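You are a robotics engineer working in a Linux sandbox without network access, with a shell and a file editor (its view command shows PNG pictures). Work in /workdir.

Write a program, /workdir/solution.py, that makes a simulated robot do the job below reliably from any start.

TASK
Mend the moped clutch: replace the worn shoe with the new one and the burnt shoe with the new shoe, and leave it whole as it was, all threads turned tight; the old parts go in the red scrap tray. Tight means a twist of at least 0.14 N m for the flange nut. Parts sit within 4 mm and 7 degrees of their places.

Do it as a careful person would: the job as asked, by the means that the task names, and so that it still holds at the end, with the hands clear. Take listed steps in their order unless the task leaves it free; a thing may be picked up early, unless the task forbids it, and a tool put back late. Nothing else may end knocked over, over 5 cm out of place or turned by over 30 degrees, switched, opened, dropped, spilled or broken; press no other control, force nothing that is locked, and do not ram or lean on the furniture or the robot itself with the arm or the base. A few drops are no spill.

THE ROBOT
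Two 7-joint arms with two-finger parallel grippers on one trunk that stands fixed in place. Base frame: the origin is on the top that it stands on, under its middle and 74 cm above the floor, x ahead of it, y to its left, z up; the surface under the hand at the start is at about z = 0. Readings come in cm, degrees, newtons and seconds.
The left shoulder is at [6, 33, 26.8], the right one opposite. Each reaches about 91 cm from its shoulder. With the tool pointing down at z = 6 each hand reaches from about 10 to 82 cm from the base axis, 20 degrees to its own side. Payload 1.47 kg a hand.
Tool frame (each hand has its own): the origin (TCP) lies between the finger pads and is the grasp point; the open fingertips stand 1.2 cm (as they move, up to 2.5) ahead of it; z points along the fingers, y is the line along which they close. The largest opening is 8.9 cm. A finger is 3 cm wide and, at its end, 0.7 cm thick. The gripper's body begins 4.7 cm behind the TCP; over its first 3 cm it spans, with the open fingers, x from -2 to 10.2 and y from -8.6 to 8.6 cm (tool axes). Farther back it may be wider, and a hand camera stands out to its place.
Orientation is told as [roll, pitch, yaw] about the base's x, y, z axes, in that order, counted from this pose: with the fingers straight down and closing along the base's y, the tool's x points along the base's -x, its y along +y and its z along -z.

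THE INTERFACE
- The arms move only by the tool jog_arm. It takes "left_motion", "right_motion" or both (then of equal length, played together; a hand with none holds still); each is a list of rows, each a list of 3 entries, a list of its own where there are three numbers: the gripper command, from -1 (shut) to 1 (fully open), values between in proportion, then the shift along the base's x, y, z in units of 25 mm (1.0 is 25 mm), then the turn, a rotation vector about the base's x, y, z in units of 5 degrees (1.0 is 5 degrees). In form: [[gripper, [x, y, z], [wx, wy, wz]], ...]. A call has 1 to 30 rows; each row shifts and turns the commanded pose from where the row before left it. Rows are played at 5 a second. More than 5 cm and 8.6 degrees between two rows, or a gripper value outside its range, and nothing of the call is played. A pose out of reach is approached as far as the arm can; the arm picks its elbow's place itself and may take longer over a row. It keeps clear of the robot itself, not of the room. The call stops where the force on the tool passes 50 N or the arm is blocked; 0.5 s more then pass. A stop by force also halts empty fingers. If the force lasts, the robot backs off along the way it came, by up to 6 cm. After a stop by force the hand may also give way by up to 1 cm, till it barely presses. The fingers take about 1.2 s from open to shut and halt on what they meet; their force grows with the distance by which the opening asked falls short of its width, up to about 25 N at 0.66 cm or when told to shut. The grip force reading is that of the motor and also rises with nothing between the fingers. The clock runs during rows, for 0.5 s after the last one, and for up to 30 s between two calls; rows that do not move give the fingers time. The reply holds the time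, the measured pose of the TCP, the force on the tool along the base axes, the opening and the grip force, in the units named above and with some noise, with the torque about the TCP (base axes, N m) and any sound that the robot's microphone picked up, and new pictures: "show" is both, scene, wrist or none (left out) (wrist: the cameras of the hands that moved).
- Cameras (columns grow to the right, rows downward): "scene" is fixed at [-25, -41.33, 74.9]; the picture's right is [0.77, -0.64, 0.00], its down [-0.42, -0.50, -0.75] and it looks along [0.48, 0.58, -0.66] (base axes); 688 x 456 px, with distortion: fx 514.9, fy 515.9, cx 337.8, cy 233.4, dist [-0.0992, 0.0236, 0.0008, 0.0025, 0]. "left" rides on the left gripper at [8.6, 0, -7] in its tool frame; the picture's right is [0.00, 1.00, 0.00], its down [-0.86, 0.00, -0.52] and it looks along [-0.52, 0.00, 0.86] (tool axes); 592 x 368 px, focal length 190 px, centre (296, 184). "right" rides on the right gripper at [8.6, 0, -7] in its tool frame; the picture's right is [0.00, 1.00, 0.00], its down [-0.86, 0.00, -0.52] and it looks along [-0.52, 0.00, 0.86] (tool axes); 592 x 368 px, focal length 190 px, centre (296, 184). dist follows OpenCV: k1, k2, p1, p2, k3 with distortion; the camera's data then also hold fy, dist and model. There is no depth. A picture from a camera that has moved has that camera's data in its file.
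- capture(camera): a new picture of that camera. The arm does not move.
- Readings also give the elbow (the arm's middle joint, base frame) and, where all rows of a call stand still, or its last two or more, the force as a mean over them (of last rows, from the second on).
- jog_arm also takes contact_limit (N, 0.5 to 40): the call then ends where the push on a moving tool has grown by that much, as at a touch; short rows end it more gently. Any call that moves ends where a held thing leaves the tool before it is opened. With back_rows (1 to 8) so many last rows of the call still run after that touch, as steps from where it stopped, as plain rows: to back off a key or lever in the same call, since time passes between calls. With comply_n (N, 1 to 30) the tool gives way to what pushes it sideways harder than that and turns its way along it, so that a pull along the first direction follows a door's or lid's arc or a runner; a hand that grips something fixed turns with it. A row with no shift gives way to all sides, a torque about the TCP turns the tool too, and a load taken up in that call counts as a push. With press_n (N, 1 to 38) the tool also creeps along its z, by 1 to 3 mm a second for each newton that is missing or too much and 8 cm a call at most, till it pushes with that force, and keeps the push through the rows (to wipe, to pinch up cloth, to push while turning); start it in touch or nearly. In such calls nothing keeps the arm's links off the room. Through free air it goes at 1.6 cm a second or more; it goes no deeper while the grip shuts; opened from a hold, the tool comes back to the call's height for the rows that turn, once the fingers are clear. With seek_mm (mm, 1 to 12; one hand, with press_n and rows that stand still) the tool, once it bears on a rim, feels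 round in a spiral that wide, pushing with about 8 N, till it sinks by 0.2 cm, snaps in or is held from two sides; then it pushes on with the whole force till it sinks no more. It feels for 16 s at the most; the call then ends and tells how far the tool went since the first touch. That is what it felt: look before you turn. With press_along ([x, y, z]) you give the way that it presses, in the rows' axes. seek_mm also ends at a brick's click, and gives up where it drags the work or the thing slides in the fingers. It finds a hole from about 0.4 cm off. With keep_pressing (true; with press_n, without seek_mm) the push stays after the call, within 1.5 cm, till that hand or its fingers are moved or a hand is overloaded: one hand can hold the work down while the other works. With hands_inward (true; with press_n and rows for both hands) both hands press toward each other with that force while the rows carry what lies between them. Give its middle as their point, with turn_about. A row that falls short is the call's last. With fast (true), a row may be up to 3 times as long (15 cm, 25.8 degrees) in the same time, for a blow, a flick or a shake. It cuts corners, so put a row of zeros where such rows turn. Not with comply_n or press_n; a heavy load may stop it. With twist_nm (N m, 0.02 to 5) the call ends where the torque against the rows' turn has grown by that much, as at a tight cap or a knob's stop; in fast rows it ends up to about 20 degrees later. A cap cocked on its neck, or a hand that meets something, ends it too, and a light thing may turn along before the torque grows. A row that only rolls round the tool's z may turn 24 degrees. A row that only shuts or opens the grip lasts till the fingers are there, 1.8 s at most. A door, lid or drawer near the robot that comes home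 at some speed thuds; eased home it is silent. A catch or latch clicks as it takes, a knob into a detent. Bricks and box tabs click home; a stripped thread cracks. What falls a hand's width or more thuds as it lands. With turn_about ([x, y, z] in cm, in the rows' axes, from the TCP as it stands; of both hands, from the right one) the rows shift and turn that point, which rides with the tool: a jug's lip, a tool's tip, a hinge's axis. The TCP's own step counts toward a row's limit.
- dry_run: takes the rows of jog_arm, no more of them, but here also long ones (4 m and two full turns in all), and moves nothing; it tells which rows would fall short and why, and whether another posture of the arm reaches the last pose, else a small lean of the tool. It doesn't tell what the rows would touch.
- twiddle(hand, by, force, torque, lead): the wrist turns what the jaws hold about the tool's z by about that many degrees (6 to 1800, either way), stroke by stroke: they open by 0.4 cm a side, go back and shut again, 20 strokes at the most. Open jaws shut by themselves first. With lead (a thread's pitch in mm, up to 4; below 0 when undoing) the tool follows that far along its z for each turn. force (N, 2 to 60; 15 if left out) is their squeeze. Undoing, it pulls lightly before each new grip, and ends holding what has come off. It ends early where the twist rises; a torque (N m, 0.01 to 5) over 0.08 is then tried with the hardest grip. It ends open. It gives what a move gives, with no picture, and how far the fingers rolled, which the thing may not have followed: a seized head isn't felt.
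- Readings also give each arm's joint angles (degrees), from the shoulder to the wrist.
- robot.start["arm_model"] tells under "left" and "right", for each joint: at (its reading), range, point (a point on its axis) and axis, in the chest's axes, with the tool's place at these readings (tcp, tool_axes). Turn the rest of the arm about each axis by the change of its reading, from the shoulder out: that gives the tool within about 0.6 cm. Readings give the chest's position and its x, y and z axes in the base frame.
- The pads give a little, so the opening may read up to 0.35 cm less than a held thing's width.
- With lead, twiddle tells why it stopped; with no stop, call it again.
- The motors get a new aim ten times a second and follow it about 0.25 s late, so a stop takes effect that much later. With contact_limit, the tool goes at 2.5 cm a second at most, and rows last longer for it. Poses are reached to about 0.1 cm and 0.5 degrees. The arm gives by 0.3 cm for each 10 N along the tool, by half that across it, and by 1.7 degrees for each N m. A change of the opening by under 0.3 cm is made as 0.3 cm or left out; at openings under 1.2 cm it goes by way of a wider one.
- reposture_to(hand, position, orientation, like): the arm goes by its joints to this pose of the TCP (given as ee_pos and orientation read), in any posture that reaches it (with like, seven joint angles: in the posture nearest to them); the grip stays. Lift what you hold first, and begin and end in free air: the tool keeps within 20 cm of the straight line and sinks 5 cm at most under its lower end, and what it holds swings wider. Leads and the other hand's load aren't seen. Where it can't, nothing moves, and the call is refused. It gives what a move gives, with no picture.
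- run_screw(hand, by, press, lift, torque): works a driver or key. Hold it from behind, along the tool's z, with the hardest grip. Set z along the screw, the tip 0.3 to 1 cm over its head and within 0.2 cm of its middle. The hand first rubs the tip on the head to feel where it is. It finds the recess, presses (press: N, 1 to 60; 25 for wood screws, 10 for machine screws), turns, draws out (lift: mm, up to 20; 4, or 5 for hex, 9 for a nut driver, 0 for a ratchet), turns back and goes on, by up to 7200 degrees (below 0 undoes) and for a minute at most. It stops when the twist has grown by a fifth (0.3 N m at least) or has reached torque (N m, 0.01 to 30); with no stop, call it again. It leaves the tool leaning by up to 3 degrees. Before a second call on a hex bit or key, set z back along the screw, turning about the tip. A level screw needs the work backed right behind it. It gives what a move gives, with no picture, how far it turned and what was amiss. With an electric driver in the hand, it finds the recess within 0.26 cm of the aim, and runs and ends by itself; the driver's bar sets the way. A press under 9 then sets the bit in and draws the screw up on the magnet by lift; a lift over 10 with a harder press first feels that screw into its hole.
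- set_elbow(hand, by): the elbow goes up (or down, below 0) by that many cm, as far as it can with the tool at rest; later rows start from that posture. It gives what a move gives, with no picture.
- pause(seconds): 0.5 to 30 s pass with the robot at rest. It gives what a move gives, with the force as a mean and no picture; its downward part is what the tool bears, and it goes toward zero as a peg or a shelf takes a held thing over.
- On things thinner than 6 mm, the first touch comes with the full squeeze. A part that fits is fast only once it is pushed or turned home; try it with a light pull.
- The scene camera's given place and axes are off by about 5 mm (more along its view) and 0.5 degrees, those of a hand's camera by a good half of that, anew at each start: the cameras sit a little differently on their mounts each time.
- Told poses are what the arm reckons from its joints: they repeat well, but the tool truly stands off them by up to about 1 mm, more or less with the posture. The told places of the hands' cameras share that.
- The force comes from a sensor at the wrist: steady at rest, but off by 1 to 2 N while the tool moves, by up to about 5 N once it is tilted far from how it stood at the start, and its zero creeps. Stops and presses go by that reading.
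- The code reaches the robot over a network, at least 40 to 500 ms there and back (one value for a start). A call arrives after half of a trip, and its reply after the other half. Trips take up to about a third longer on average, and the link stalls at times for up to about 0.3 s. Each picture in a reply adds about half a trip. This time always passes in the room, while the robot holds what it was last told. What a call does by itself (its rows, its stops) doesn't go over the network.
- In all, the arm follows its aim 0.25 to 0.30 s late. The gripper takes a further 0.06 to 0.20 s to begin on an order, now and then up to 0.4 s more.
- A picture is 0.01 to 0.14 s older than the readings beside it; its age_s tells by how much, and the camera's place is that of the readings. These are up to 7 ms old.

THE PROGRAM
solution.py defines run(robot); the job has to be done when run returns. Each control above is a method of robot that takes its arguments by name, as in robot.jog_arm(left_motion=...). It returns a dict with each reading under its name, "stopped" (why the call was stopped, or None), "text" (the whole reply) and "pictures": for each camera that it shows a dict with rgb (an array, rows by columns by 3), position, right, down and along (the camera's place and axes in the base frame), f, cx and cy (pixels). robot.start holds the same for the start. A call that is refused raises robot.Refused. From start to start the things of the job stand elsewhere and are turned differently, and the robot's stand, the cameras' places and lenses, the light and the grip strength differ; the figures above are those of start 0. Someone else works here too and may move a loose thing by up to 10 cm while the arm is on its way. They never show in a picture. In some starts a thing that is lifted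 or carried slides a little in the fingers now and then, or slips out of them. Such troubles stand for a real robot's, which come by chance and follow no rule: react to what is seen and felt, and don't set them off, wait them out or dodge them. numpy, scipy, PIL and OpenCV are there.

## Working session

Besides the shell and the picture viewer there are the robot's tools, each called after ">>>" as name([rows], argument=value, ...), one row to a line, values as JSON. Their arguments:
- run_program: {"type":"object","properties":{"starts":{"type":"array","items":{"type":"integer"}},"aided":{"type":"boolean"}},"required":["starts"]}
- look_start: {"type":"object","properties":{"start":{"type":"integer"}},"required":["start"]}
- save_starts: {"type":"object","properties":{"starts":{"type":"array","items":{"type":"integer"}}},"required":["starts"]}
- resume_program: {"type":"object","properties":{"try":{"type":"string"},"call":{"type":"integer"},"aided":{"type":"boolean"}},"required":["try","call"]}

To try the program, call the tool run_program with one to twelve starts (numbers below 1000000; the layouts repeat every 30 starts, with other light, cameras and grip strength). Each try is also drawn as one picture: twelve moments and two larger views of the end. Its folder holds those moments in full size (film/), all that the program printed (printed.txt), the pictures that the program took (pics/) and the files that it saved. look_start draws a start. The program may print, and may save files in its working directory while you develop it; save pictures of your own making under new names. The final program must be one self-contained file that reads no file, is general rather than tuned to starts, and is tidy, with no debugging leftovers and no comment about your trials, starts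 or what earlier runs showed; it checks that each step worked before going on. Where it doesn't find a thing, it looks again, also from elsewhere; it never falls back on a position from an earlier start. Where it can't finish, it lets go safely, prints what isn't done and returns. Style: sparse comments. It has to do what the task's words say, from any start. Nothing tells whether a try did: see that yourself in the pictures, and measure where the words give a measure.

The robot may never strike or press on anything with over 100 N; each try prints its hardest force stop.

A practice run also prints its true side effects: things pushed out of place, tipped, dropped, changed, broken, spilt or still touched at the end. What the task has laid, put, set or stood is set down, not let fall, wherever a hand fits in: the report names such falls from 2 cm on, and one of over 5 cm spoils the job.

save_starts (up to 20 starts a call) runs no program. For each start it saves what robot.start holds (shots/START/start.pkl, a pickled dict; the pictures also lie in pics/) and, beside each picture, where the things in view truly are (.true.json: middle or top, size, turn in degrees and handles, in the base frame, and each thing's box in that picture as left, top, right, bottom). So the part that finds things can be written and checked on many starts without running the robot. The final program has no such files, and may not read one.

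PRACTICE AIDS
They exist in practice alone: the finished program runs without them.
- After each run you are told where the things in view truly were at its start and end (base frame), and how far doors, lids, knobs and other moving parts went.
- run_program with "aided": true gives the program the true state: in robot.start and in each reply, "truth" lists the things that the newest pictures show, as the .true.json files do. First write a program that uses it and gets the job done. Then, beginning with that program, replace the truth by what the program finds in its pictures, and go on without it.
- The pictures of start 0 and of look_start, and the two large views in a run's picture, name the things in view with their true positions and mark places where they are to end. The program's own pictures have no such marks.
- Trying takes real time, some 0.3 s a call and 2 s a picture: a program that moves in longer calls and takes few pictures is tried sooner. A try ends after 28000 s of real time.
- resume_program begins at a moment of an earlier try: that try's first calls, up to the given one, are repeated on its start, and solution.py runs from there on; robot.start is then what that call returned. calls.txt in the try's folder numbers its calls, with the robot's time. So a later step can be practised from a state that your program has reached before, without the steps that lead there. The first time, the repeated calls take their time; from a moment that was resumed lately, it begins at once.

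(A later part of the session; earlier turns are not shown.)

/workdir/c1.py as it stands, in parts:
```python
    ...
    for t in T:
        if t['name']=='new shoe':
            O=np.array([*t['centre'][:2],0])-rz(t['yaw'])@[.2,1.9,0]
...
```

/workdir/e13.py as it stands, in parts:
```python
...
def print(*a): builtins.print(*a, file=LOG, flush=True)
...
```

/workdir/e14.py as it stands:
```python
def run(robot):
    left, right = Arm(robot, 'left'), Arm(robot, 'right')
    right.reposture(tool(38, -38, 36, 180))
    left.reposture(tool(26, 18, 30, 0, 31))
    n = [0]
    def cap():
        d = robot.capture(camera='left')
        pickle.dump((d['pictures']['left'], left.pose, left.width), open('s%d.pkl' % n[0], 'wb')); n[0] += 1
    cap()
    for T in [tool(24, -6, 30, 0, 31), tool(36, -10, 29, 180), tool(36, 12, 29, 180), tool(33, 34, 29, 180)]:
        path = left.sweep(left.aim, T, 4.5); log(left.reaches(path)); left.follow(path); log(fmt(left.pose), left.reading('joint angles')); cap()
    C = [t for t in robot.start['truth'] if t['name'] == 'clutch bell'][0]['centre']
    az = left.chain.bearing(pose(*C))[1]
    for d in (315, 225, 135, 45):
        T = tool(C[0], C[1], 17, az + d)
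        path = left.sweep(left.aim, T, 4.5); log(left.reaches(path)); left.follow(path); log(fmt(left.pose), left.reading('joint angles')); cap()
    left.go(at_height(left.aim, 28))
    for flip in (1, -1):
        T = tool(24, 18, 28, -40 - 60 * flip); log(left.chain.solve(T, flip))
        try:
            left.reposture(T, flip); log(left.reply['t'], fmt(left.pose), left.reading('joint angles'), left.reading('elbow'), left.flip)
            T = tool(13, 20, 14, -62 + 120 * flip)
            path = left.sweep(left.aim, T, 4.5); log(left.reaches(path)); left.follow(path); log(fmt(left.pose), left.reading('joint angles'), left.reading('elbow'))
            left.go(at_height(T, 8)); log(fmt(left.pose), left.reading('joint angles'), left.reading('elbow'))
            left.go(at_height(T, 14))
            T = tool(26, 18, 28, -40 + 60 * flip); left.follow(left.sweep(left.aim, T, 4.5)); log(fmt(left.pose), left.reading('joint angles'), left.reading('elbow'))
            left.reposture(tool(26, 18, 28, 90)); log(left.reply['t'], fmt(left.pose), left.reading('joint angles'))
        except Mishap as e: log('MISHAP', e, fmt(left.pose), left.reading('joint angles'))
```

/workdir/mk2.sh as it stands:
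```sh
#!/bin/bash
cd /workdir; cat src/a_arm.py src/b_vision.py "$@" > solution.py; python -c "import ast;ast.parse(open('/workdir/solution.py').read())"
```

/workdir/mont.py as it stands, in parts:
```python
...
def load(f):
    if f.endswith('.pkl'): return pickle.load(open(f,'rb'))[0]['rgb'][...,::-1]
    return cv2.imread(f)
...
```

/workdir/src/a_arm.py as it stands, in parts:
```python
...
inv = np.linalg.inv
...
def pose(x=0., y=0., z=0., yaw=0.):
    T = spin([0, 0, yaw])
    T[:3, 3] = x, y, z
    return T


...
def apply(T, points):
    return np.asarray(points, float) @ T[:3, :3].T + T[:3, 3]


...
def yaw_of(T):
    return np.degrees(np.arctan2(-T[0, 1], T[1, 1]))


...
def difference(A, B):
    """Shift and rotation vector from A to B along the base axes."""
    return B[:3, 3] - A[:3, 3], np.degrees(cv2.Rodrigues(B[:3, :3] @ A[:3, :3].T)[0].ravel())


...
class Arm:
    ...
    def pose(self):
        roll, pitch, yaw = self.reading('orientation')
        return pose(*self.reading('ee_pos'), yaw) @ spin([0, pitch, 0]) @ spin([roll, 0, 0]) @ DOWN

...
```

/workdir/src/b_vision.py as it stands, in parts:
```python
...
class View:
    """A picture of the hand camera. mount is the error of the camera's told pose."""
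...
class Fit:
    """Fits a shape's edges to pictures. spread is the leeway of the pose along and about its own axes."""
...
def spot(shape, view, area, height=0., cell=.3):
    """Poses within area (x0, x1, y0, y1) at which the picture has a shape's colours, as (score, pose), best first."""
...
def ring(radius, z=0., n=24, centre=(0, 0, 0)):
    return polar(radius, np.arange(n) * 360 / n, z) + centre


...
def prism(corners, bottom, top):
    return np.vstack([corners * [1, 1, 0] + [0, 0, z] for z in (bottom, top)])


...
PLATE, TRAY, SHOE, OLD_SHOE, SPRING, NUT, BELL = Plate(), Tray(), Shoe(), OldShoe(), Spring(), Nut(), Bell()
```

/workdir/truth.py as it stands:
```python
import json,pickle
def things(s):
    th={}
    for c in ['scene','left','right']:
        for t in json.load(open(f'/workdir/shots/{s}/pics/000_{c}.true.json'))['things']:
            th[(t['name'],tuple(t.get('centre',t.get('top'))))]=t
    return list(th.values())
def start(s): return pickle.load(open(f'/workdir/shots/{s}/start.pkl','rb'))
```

View /workdir/v/m.png

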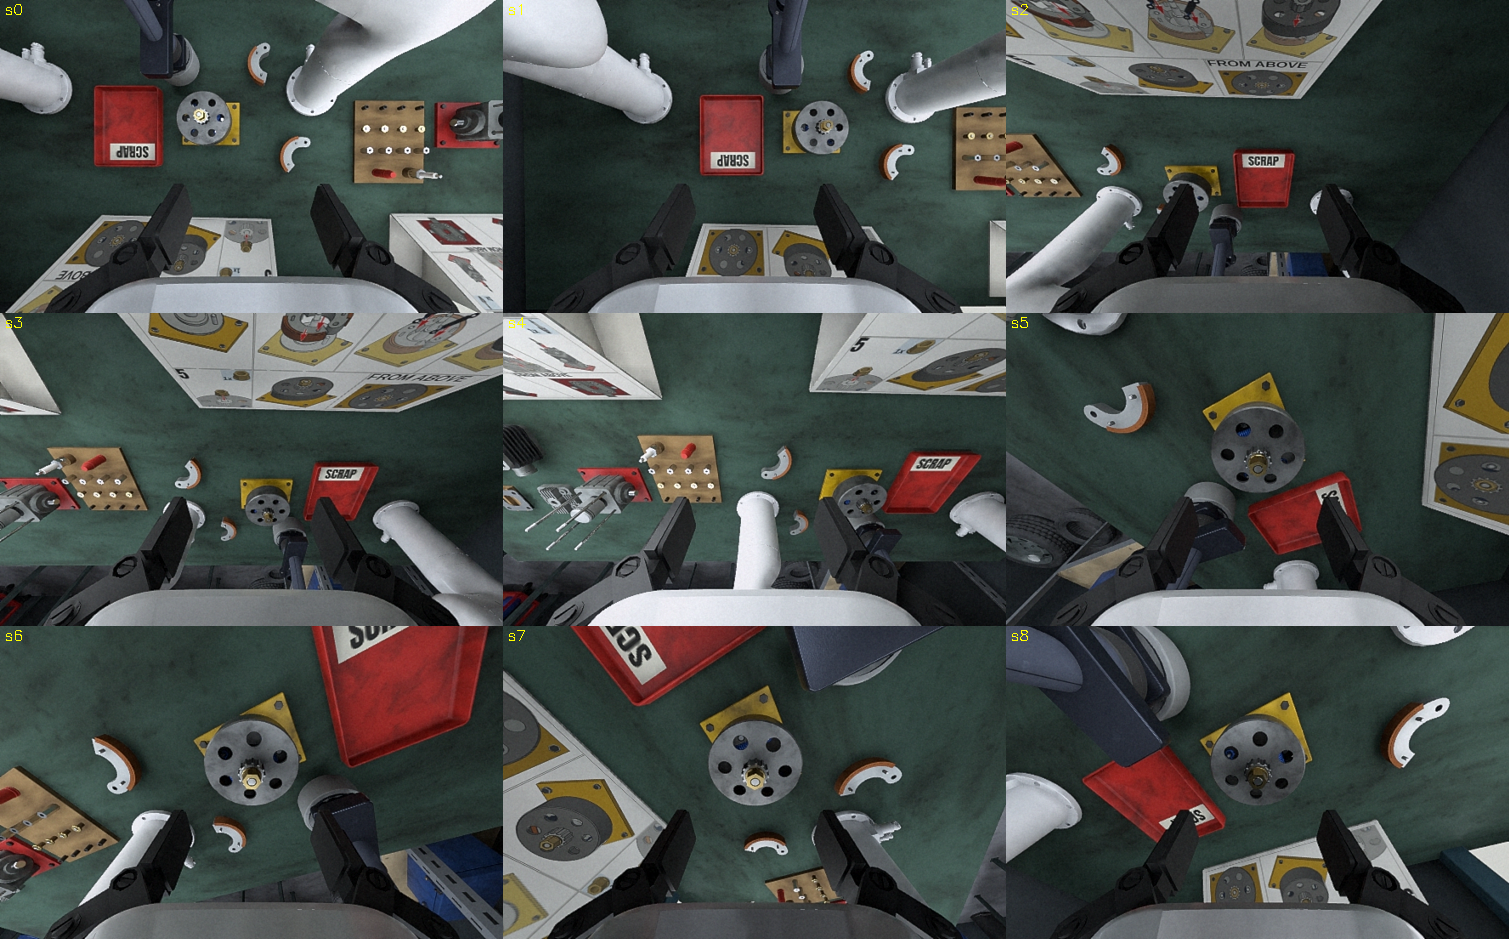

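```bash
cd /workdir && cat > t1.py <<'E'
import pickle,time,sys
exec(open('src/a_arm.py').read()); exec(open('src/b_vision.py').read())
from truth import things
def fmt(T): return '(%.2f %.2f %.2f y%.1f)'%(*T[:3,3],yaw_of(T))
class Group(Shape):
    def __init__(s,*m): s.m=m
    def edges(s,eye):
        out=[]
        for sh,T in s.m:
            e=sh.edges(apply(inv(T),eye)); out.append(np.c_[apply(T,e[:,:3]),e[:,3:6]@T[:3,:3].T,e[:,6:9]@T[:3,:3].T,e[:,9:]])
        return np.vstack(out)
for s in [7,20,26,8,27]:
    L=[pickle.load(open(f'runs/017_start{s}/s{k}.pkl','rb')) for k in range(9)]
    V=[View(p,np.eye(4),T,w) for p,T,w in L]
    Tr=things(s); C=[t for t in Tr if t['name']=='clutch bell'][0]['centre']
    print('==',s,C,[(np.round(np.array(t['centre'])-apply(pose(yaw=t['yaw']),[.2,1.9,0]),1)[:2].tolist(),t['yaw']) for t in Tr if t['name']=='new shoe'])
    for sh in (PLATE,TRAY,SHOE):
        t=time.time(); out=[]
        for k in range(5):
            for sc,T in spot(sh,V[k],(-8,55,-35,50),cell=.4):
                f=Fit(sh,[V[k]],T,(.5,.5,0,0,0,5),[apply(T,prism(ring(5.7),3.6,7))] if sh is PLATE else [],reaches=(3,2,1.5))
                out.append('%d:%.2f(%.1f %.1f %.0f)%.2f'%(k,sc,*f.pose[:2,3],yaw_of(f.pose),f.share))
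        print(type(sh).__name__,round(time.time()-t,1),' '.join(out))
    H=pose(C[0]+.2,C[1]-.2,0,2); sol=[apply(H,prism(ring(5.75),3.6,7))]
    f=Fit(PLATE,V[5:],H,(1,1,0,0,0,5),sol,(8,6,4,2.5,1.5,1.5),(.3,.3,.3,.3,.3,.3)); print('cal',fmt(f.pose),f.mount[:3,3].round(2),difference(np.eye(4),f.mount)[1].round(2),f.count,round(f.share,2))
    V=[View(p,f.mount,T,w) for p,T,w in L]
    for v in V[5:]:
        g=Fit(PLATE,[v],f.pose,(.2,.2,.1,0,0,0),sol); b=Fit(BELL,[v],g.pose@pose(z=3.6),(.2,.2,.1,0,0,5),[apply(H,prism(ring(1.6),7,10))]); n=Fit(NUT,[v],g.pose@pose(z=8.6),(.1,.1,.1,0,0,5),reaches=(2,1.5))
        print('   ',(g.pose[:3,3]-f.pose[:3,3]).round(2),g.count,round(g.share,2),'bell',(b.pose[:3,3]-g.pose[:3,3]).round(2),round(yaw_of(b.pose),1),round(b.share,2),'nut',(n.pose[:3,3]-g.pose[:3,3]).round(2),round(yaw_of(n.pose),1),round(n.share,2))
E
python t1.py
```

```text
== 7 [14.5, 8.0, 6.1] [([0.1, 22.3], -164.0), ([22.8, 30.2], 166.0)]
Plate 1.2 0:0.74(14.2 7.9 179)0.67 1:0.66(13.6 8.7 9)0.30 2:0.75(16.5 7.8 174)0.29 2:0.56(14.0 3.1 92)0.12 3:0.92(14.8 8.0 -0)0.99 4:0.70(14.6 8.1 -0)0.94
Tray 1.4 0:0.86(15.3 -11.3 0)1.00 1:0.94(15.3 -11.5 -0)1.00 2:0.88(16.0 -11.5 -0)1.00 3:0.65(16.6 -11.1 -0)0.90 4:0.73(15.9 -11.0 -0)0.97
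Shoe 4.3 0:0.98(22.5 30.1 166)1.00 0:0.96(-0.1 22.3 -164)1.00 1:0.92(22.5 30.0 166)1.00 1:0.92(-0.1 22.2 -164)1.00 2:0.90(23.1 29.8 166)1.00 3:0.94(23.0 30.0 166)0.99 3:0.87(0.6 22.2 -164)0.99 4:0.94(22.9 30.2 166)0.99 4:0.77(0.5 22.4 -164)0.99
cal (14.53 7.93 0.00 y-0.0) [ 0.02 -0.01 -0.16] [-0.33 -0.04 -0.04] 320 1.0
    [0.02 0.01 0.04] 75 1.0 bell [-0.02 -0.    3.52] -0.0 0.94 nut [0.03 0.08 8.67] -2.4 1.0
    [-0.01 -0.01 -0.03] 82 1.0 bell [ 0.02 -0.01  3.6 ] -0.1 0.96 nut [ 0.02 -0.03  8.66] 0.6 0.85
    [-0.    0.01  0.03] 78 1.0 bell [ 0.   -0.02  3.53] -0.0 0.99 nut [-0.02 -0.05  8.63] -0.2 0.93
    [-0.01 -0.01  0.01] 97 0.99 bell [-0.02  0.02  3.58] 0.1 0.94 nut [-0.03  0.05  8.58] -1.4 0.74
== 20 [19.5, 3.0, 6.1] [([28.9, 4.3], -39.0), ([4.4, 23.4], 169.0)]
Plate 1.2 0:0.69(19.2 2.9 0)1.00 2:0.75(19.5 3.1 -0)0.85 3:0.83(19.4 3.0 -0)0.86 4:0.74(19.5 2.9 0)0.97 4:0.57(30.3 6.1 103)0.18 4:0.56(17.6 7.0 91)0.33
Tray 1.4 0:0.81(20.2 -16.0 0)0.67 1:0.90(20.2 -16.4 0)1.00 2:0.93(20.4 -16.5 0)1.00 3:0.67(23.5 -17.8 92)0.10 4:0.61(20.7 -14.7 -0)0.51
Shoe 4.4 0:0.99(3.8 23.5 169)1.00 0:0.86(28.7 4.2 -39)0.90 1:0.94(3.9 23.8 168)1.00 1:0.77(28.7 4.4 -40)1.00 2:0.97(29.0 4.4 -39)1.00 3:0.98(29.0 4.2 -39)0.95 3:0.85(4.2 23.5 168)0.98 4:0.89(29.0 4.1 -39)0.97 4:0.79(4.2 23.4 169)0.97
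cal (19.40 3.04 0.00 y0.1) [-0.    0.03  0.24] [-0.17 -0.03 -0.03] 223 0.68
    [0.02 0.03 0.1 ] 76 1.0 bell [-0.   -0.02  3.51] 0.1 0.89 nut [0.03 0.09 8.67] -0.0 0.98
    [ 0.02 -0.01  0.02] 74 1.0 bell [ 0.04 -0.02  3.61] 0.1 0.95 nut [ 0.02 -0.02  8.64] 0.1 0.68
    [-0.   -0.04  0.09] 75 1.0 bell [ 0.01 -0.02  3.51] 0.1 0.97 nut [-0.01 -0.06  8.62] 0.2 0.93
    [-0.04  0.    0.04] 94 0.93 bell [-0.01  0.01  3.57] 0.0 0.95 nut [-0.04  0.05  8.63] 1.8 0.73
== 26 [24.5, 13.0, 6.1] [([17.7, 41.9], -138.0), ([32.9, 31.5], -18.0)]
Plate 1.2 0:0.77(24.7 13.2 -0)1.00 1:0.63(24.7 13.3 0)0.81 2:0.68(24.1 13.2 -0)0.77 3:0.79(24.1 12.8 0)1.00 4:0.76(24.1 12.8 -0)1.00 4:0.58(22.2 17.5 90)0.26
Tray 1.3 0:0.72(25.8 -6.3 -0)1.00 1:0.96(25.7 -6.3 0)1.00 2:0.94(25.1 -6.6 -0)1.00 3:0.91(25.1 -6.5 0)0.97 4:0.77(25.2 -5.1 -0)0.50
Shoe 3.7 0:0.98(17.9 42.1 -138)1.00 1:0.90(17.8 42.0 -138)1.00 1:0.88(33.1 31.5 -9)0.76 2:0.88(32.6 31.4 -18)0.99 2:0.87(17.3 42.2 -138)0.97 3:0.95(32.6 31.3 -18)1.00 3:0.89(17.3 42.0 -138)0.99 4:0.98(32.6 31.2 -18)0.96 4:0.93(17.3 41.9 -138)1.00
cal (24.47 12.99 0.00 y0.0) [-0.18 -0.18 -0.08] [-0.06  0.03  0.04] 146 0.45
    [ 0.04 -0.01  0.08] 83 1.0 bell [-0.    0.05  3.61] -0.0 0.92 nut [-0.01  0.08  8.66] -0.3 0.93
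    [-0.02 -0.01  0.04] 75 0.99 bell [0.05 0.02 3.64] -0.2 0.97 nut [0.04 0.01 8.64] -0.9 0.83
    [-0.02  0.04  0.09] 82 1.0 bell [-0.   -0.04  3.55] -0.1 1.0 nut [-0.02  0.02  8.57] -1.2 0.83
    [ 0.01 -0.01  0.02] 82 0.92 bell [-0.06  0.03  3.62] 0.0 0.96 nut [-0.05  0.04  8.63] 1.3 0.73
== 8 [29.5, -7.0, 6.1] [([11.6, 18.0], -123.0), ([27.8, 14.8], -57.0)]
Plate 1.1 1:0.71(29.5 -7.4 0)0.99 2:0.69(29.3 -6.7 -0)0.99 3:0.74(29.3 -6.6 -0)0.89 4:0.73(29.3 -6.3 2)0.49 4:0.63(27.5 -1.9 90)0.24
Tray 1.3 0:0.77(30.4 -25.9 0)0.49 1:0.63(30.3 -26.7 -0)1.00 2:0.93(30.4 -25.8 0)0.97 3:0.79(30.6 -25.4 0)0.95
Shoe 3.6 0:0.99(11.6 17.6 -122)1.00 0:0.98(27.7 14.4 -57)1.00 1:0.97(11.6 17.4 -122)0.99 2:0.94(27.6 15.0 -57)0.98 2:0.61(11.5 18.2 -93)0.71 3:0.97(27.6 15.1 -57)0.93 3:0.91(11.5 18.3 -123)0.98 4:0.92(27.6 15.3 -57)0.97 4:0.70(11.6 18.5 -101)0.75
cal (29.51 -7.03 0.00 y-0.0) [ 0.22  0.07 -0.25] [0.2  0.1  0.01] 165 0.5
    [-0.1  -0.   -0.05] 77 1.0 bell [-0.01 -0.03  3.48] -0.0 0.96 nut [0.02 0.05 8.65] -0.1 0.76
    [-0.    0.04 -0.08] 76 1.0 bell [ 0.02 -0.01  3.55] 0.0 0.92 nut [ 0.02 -0.01  8.64] 1.5 0.63
    [ 0.01 -0.04 -0.01] 78 1.0 bell [0.   0.   3.46] 0.0 1.0 nut [-0.03 -0.08  8.64] -0.8 0.8
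    [-0.02 -0.1  -0.04] 94 0.96 bell [-0.    0.    3.49] 0.1 0.95 nut [-0.05 -0.01  8.6 ] -2.4 0.56
== 27 [14.5, 3.0, 6.1] [([26.2, -0.2], 154.0), ([14.0, 20.5], 68.0)]
Plate 1.0 0:0.70(14.5 2.7 0)0.94 1:0.62(41.3 -10.9 6)0.41 2:0.71(14.2 3.7 -0)0.95 2:0.56(23.2 -0.6 72)0.00 3:0.82(14.1 3.6 -0)0.80 3:0.55(19.7 3.5 0)0.22 4:0.63(17.2 4.2 23)0.17
Tray 1.2 0:0.82(15.4 -16.8 0)1.00 1:0.97(15.5 -16.7 -0)1.00 2:0.87(15.2 -15.8 -0)1.00 4:0.70(15.4 -15.2 0)0.95
Shoe 3.5 0:0.98(14.0 20.2 68)0.99 0:0.94(26.2 -0.4 154)0.99 1:0.98(26.2 -0.4 154)1.00 1:0.94(14.1 20.1 68)1.00 2:0.90(25.9 0.5 160)0.83 2:0.63(13.6 21.4 36)0.66 3:0.86(13.6 21.1 68)0.97 3:0.82(25.8 0.4 154)0.99 4:0.88(13.6 21.0 68)0.99 4:0.71(25.8 0.5 154)0.98
cal (14.39 3.13 0.00 y-0.2) [ 0.18 -0.11 -0.16] [0.01 0.18 0.07] 95 0.35
    [ 0.01 -0.    0.14] 46 0.98 bell [-0.01  0.01  3.52] -0.1 0.93 nut [0.04 0.07 8.67] -0.3 0.98
    [0.01 0.04 0.07] 80 1.0 bell [ 0.03 -0.02  3.61] -0.2 0.98 nut [-0.01 -0.02  8.63] 0.3 0.85
    [-0.02 -0.02  0.14] 45 0.98 bell [ 0.02 -0.01  3.52] -0.2 0.97 nut [ 0.01 -0.03  8.6 ] 0.4 0.91
    [-0.    0.02  0.04] 100 0.97 bell [-0.01 -0.    3.59] -0.1 0.96 nut [ 0.02 -0.01  8.64] -0.0 0.61
```

```bash
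cd /workdir; ls; wc -l src/*; cat src/a_arm.py
```

```text
c1.py
devlib.py
e1.py
e10.py
e11.py
e12.py
e13.py
e14.py
e2.py
e3.py
e4.py
e5.py
e6.py
e7.py
e8.py
e9.py
g1.py
g2.py
g3.py
geo.py
k1.py
mk.sh
mk2.sh
mont.py
o1.py
ortho.py
pics
runs
shots
solution.py
src
start0
t1.py
truth.py
v
  290 src/a_arm.py
  291 src/b_vision.py
    8 src/dev0.py
  589 total
"""Replaces both shoes of the moped clutch with the left arm, guided by its hand camera.

Lengths are in cm, angles in degrees, and poses are 4 x 4 matrices in the base frame.
"""
import itertools

import cv2
import numpy as np


class Mishap(Exception):
    """A step did not work out."""


class Dropped(Mishap):
    """The held part has left the fingers."""


# ---------------------------------------------------------------- poses

DOWN = np.diag([-1., 1., -1., 1.])
inv = np.linalg.inv
norm = np.linalg.norm


def spin(vector):
    T = np.eye(4)
    T[:3, :3] = cv2.Rodrigues(np.radians(np.array(vector, float)))[0]
    return T


def pose(x=0., y=0., z=0., yaw=0.):
    T = spin([0, 0, yaw])
    T[:3, 3] = x, y, z
    return T


def tool(x, y, z, yaw, pitch=0.):
    return pose(x, y, z, yaw) @ spin([0, pitch, 0]) @ DOWN


def nudge(six):
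    return pose(*six[:3]) @ spin(six[3:])


def raised(T, by):
    return pose(z=by) @ T


def at_height(T, z):
    return raised(T, z - T[2, 3])


def apply(T, points):
    return np.asarray(points, float) @ T[:3, :3].T + T[:3, 3]


def wrap(angle, period=360):
    return (angle + period / 2) % period - period / 2


def polar(radius, angle, z=0.):
    a = np.radians(angle)
    return np.stack(np.broadcast_arrays(radius * np.cos(a), radius * np.sin(a), z), -1)


def yaw_of(T):
    return np.degrees(np.arctan2(-T[0, 1], T[1, 1]))


def tilt_of(T):
    return np.degrees(np.arccos(np.clip(T[2, 2], -1, 1)))


def level(T):
    return pose(*T[:3, 3], yaw_of(T))


def apart(A, B):
    return norm(A[:2, 3] - B[:2, 3])


def difference(A, B):
    """Shift and rotation vector from A to B along the base axes."""
    return B[:3, 3] - A[:3, 3], np.degrees(cv2.Rodrigues(B[:3, :3] @ A[:3, :3].T)[0].ravel())


def line(A, B, step=2.5, turn=8.):
    shift, rotation = difference(A, B)
    n = int(max(1, np.ceil(norm(shift) / step), np.ceil(norm(rotation) / turn)))
    return [pose(*(A[:3, 3] + shift * k / n)) @ spin(rotation * k / n) @ pose(*-A[:3, 3]) @ A
            for k in range(1, n + 1)]


def angles_of(T):
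    R = T @ DOWN
    return np.degrees([np.arctan2(R[2, 1], R[2, 2]), -np.arcsin(R[2, 0]), np.arctan2(R[1, 0], R[0, 0])])


# ---------------------------------------------------------------- the arm

OPEN = 8.9


def fingertip(width):
    return np.interp(width, [0, 2, 4, 6, OPEN], [2.48, 2.52, 2.45, 2.11, 1.25])


def finger_points(width, side):
    tip = fingertip(width)
    profile = [(0, tip), (.7, tip), (1.4, tip - 1), (2.1, -2.3), (3.1, -3.3), (4.2, -4.6), (0, -4.6)]
    return np.array([(x, side * (width / 2 + y), z) for x in (-1.4, -.7, 0, .7, 1.4) for y, z in profile])


def hand_points(width):
    """Points on the underside of the gripper, its camera and the wrist, in the tool frame."""
    body = [(x, y, -4.7) for x in np.linspace(-2, 10.2, 13) for y in np.linspace(-3, 3, 7)]
    wrist = polar(5., np.arange(0, 360, 15), -9.)
    return np.vstack([finger_points(width, 1), finger_points(width, -1), body, wrist])


class Chain:
    """Kinematics of one arm."""

    def __init__(self, start, hand):
        model = start['arm_model'][hand]
        chest = pose(*start['chest position'])
        chest[:3, :3] = np.transpose(start['chest axes'])
        self.readings = np.array(model['at'])
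        self.limits = np.array(model['range']) + [4, -4]
        self.points = apply(chest, model['point'])
        axes = np.array(model['axis']) @ chest[:3, :3].T
        self.axes = axes / norm(axes, axis=1)[:, None]
        tcp = pose(*model['tcp'])
        tcp[:3, :3] = np.transpose(model['tool_axes'])
        self.tcp = chest @ tcp
        self.shoulder = self.points[0, :2]

    def bearing(self, T):
        x, y = T[:2, 3] - self.shoulder
        return np.hypot(x, y), np.degrees(np.arctan2(y, x))

    def forward(self, joints):
        T, points, axes = np.eye(4), [], []
        for point, axis, angle in zip(self.points, self.axes, joints - self.readings):
            points.append(apply(T, point))
            axes.append(T[:3, :3] @ axis)
            T = T @ pose(*point) @ spin(axis * angle) @ pose(*-point)
        return T @ self.tcp, np.array(points), np.array(axes)

    def solve(self, goal, flip=0):
        """Joint angles with the elbow up; flip = 1 or -1 turns the forearm over. None if out of range."""
        joints = np.array([self.axes[0, 2] * self.bearing(goal)[1], -15, 0, 140, 160 * flip, -35 if flip else 45, 0])
        joints[6] = np.sign(self.axes[6] @ -self.tcp[:3, 2]) * wrap(yaw_of(goal) - yaw_of(self.forward(joints)[0]))
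        free = np.arange(7) != (4 if flip else 2)
        for _ in range(40):
            T, points, axes = self.forward(joints)
            shift, rotation = difference(T, goal)
            error = np.r_[shift, 20 * np.radians(rotation)]
            if norm(error) < .02:
                joints[6] = wrap(joints[6])
                inside = (joints > self.limits[:, 0]).all() and (joints < self.limits[:, 1]).all()
                return joints if inside else None
            J = np.c_[np.cross(axes, T[:3, 3] - points), 20 * axes].T[:, free]
            joints[free] += np.clip(np.degrees(np.linalg.solve(J.T @ J + .5 * np.eye(6), J.T @ error)), -15, 15)
        return None


class Arm:
    def __init__(self, robot, hand):
        self.robot, self.hand = robot, hand
        self.chain = Chain(robot.start, hand)
        self.reply = robot.start
        self.aim = self.pose
        self.opening = self.width
        self.flip = 0
        self.holds = False

    def reading(self, name):
        return np.array(self.reply[f'{self.hand}_{name}'], float)

    @property
    def pose(self):
        roll, pitch, yaw = self.reading('orientation')
        return pose(*self.reading('ee_pos'), yaw) @ spin([0, pitch, 0]) @ spin([roll, 0, 0]) @ DOWN

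    @property
    def z(self):
        return self.reading('ee_pos')[2]

    @property
    def width(self):
        return float(self.reading('width'))

    def call(self, name, **arguments):
        """Runs a control and returns why it stopped, if it did."""
        self.reply = getattr(self.robot, name)(**arguments)
        shift, rotation = difference(self.aim, self.pose)
        if self.reply['stopped'] or norm(shift) > .3 or norm(rotation) > 1.5:
            self.aim = self.pose
        else:  # moving the aim part of the way to the reading works off a steady error without hunting
            self.aim = pose(*(self.aim[:3, 3] + .5 * shift)) @ spin(.4 * rotation) @ pose(*-self.aim[:3, 3]) @ self.aim
        return self.reply['stopped']

    def rows(self, path, start):
        command = float(np.clip(2 * self.opening / OPEN - 1, -1, 1))
        steps = [difference(A, B) for A, B in zip([start] + path, path)]
        return [[command, (shift / 2.5).tolist(), (rotation / 5).tolist()] for shift, rotation in steps]

    def follow(self, path, **options):
        """Plays a list of poses; True if a touch ended it."""
        for k in range(0, len(path), 30):
            part = path[k:k + 30]
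            rows, self.aim = self.rows(part, self.aim), part[-1]
            stopped = self.call('jog_arm', **{self.hand + '_motion': rows}, **options)
            if self.holds and self.width < self.holds - .4:
                self.holds = False
                raise Dropped('a part slipped out of the fingers')
            if stopped and 'contact_limit' in options:
                return True
            shift, rotation = difference(self.pose, part[-1])
            if stopped or (not options and (norm(shift) > 1 or norm(rotation) > 4)):
                raise Mishap(f'the arm did not get to its place ({stopped})')
        return False

    def reaches(self, path):
        part = path[::-1][::int(np.ceil(len(path) / 30))][::-1]
        try:
            text = self.robot.dry_run(**{self.hand + '_motion': self.rows(part, self.aim)})['text']
        except self.robot.Refused:
            return False
        return 'fall short' not in text

    def go(self, goal, step=2.5):
        self.follow(line(self.aim, goal, step))

    def settle(self, goal, within=.04):
        for _ in range(5):
            self.go(goal, 1.)
            shift, rotation = difference(self.pose, goal)
            if norm(shift[:2]) < within and norm(rotation) < .5:
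                break

    def lower(self, goal, limit=3., step=.25):
        """Goes to goal, slowly at the end; True if it touched something on the way."""
        path = line(self.aim, goal, step)
        slow = min(len(path) - 1, 3)
        if slow:
            path = path[:-slow] + line(path[-slow - 1], goal, .1)
        return self.follow(path, contact_limit=limit)

    def grip(self, opening):
        self.opening, self.holds = opening, False
        self.follow([self.aim] * 2)
        return self.width

    def reposture(self, goal, flip=0):
        joints = self.chain.solve(goal, flip)
        like = {} if joints is None else {'like': joints.tolist()}
        self.aim = goal
        try:
            self.call('reposture_to', hand=self.hand, position=goal[:3, 3].tolist(),
                      orientation=angles_of(goal).tolist(), **like)
        except self.robot.Refused as reason:
            self.aim = self.pose
            raise Mishap(f'the {self.hand} arm could not change its posture ({reason})')
        forearm = self.reading('joint angles')[4]
        self.flip = int(np.sign(forearm)) if abs(forearm) > 90 else 0

    def roll_at(self, T):
        """What the last joint will read at T in the present posture."""
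        now = self.pose
        change = yaw_of(T) - yaw_of(now) - self.chain.bearing(T)[1] + self.chain.bearing(now)[1]
        return wrap(self.reading('joint angles')[6] + change)

    def sweep(self, A, B, step=2.5):
        """Poses from A to B on an arc round the shoulder, turning the way that the last joint allows."""
        (r0, a0), (r1, a1) = self.chain.bearing(A), self.chain.bearing(B)
        swing = wrap(a1 - a0)
        turn = wrap(yaw_of(B) - yaw_of(A))
        turn += 360 * round((self.roll_at(B) - self.roll_at(A) + swing - turn) / 360)
        lean0, lean1 = (difference(DOWN, inv(level(T)) @ T)[1] for T in (A, B))
        length = norm([r1 - r0, np.radians(swing) * max(r0, r1), B[2, 3] - A[2, 3]])
        n = int(np.ceil(max(1, length / step, (abs(turn) + norm(lean1 - lean0)) / 8)))
        path = []
        for k in np.arange(1, n + 1) / n:
            place = polar(r0 + k * (r1 - r0), a0 + k * swing, A[2, 3] + k * (B[2, 3] - A[2, 3]))
            path.append(pose(*place + [*self.chain.shoulder, 0], yaw_of(A) + k * turn)
                        @ spin(lean0 + k * (lean1 - lean0)) @ DOWN)
        return path
```

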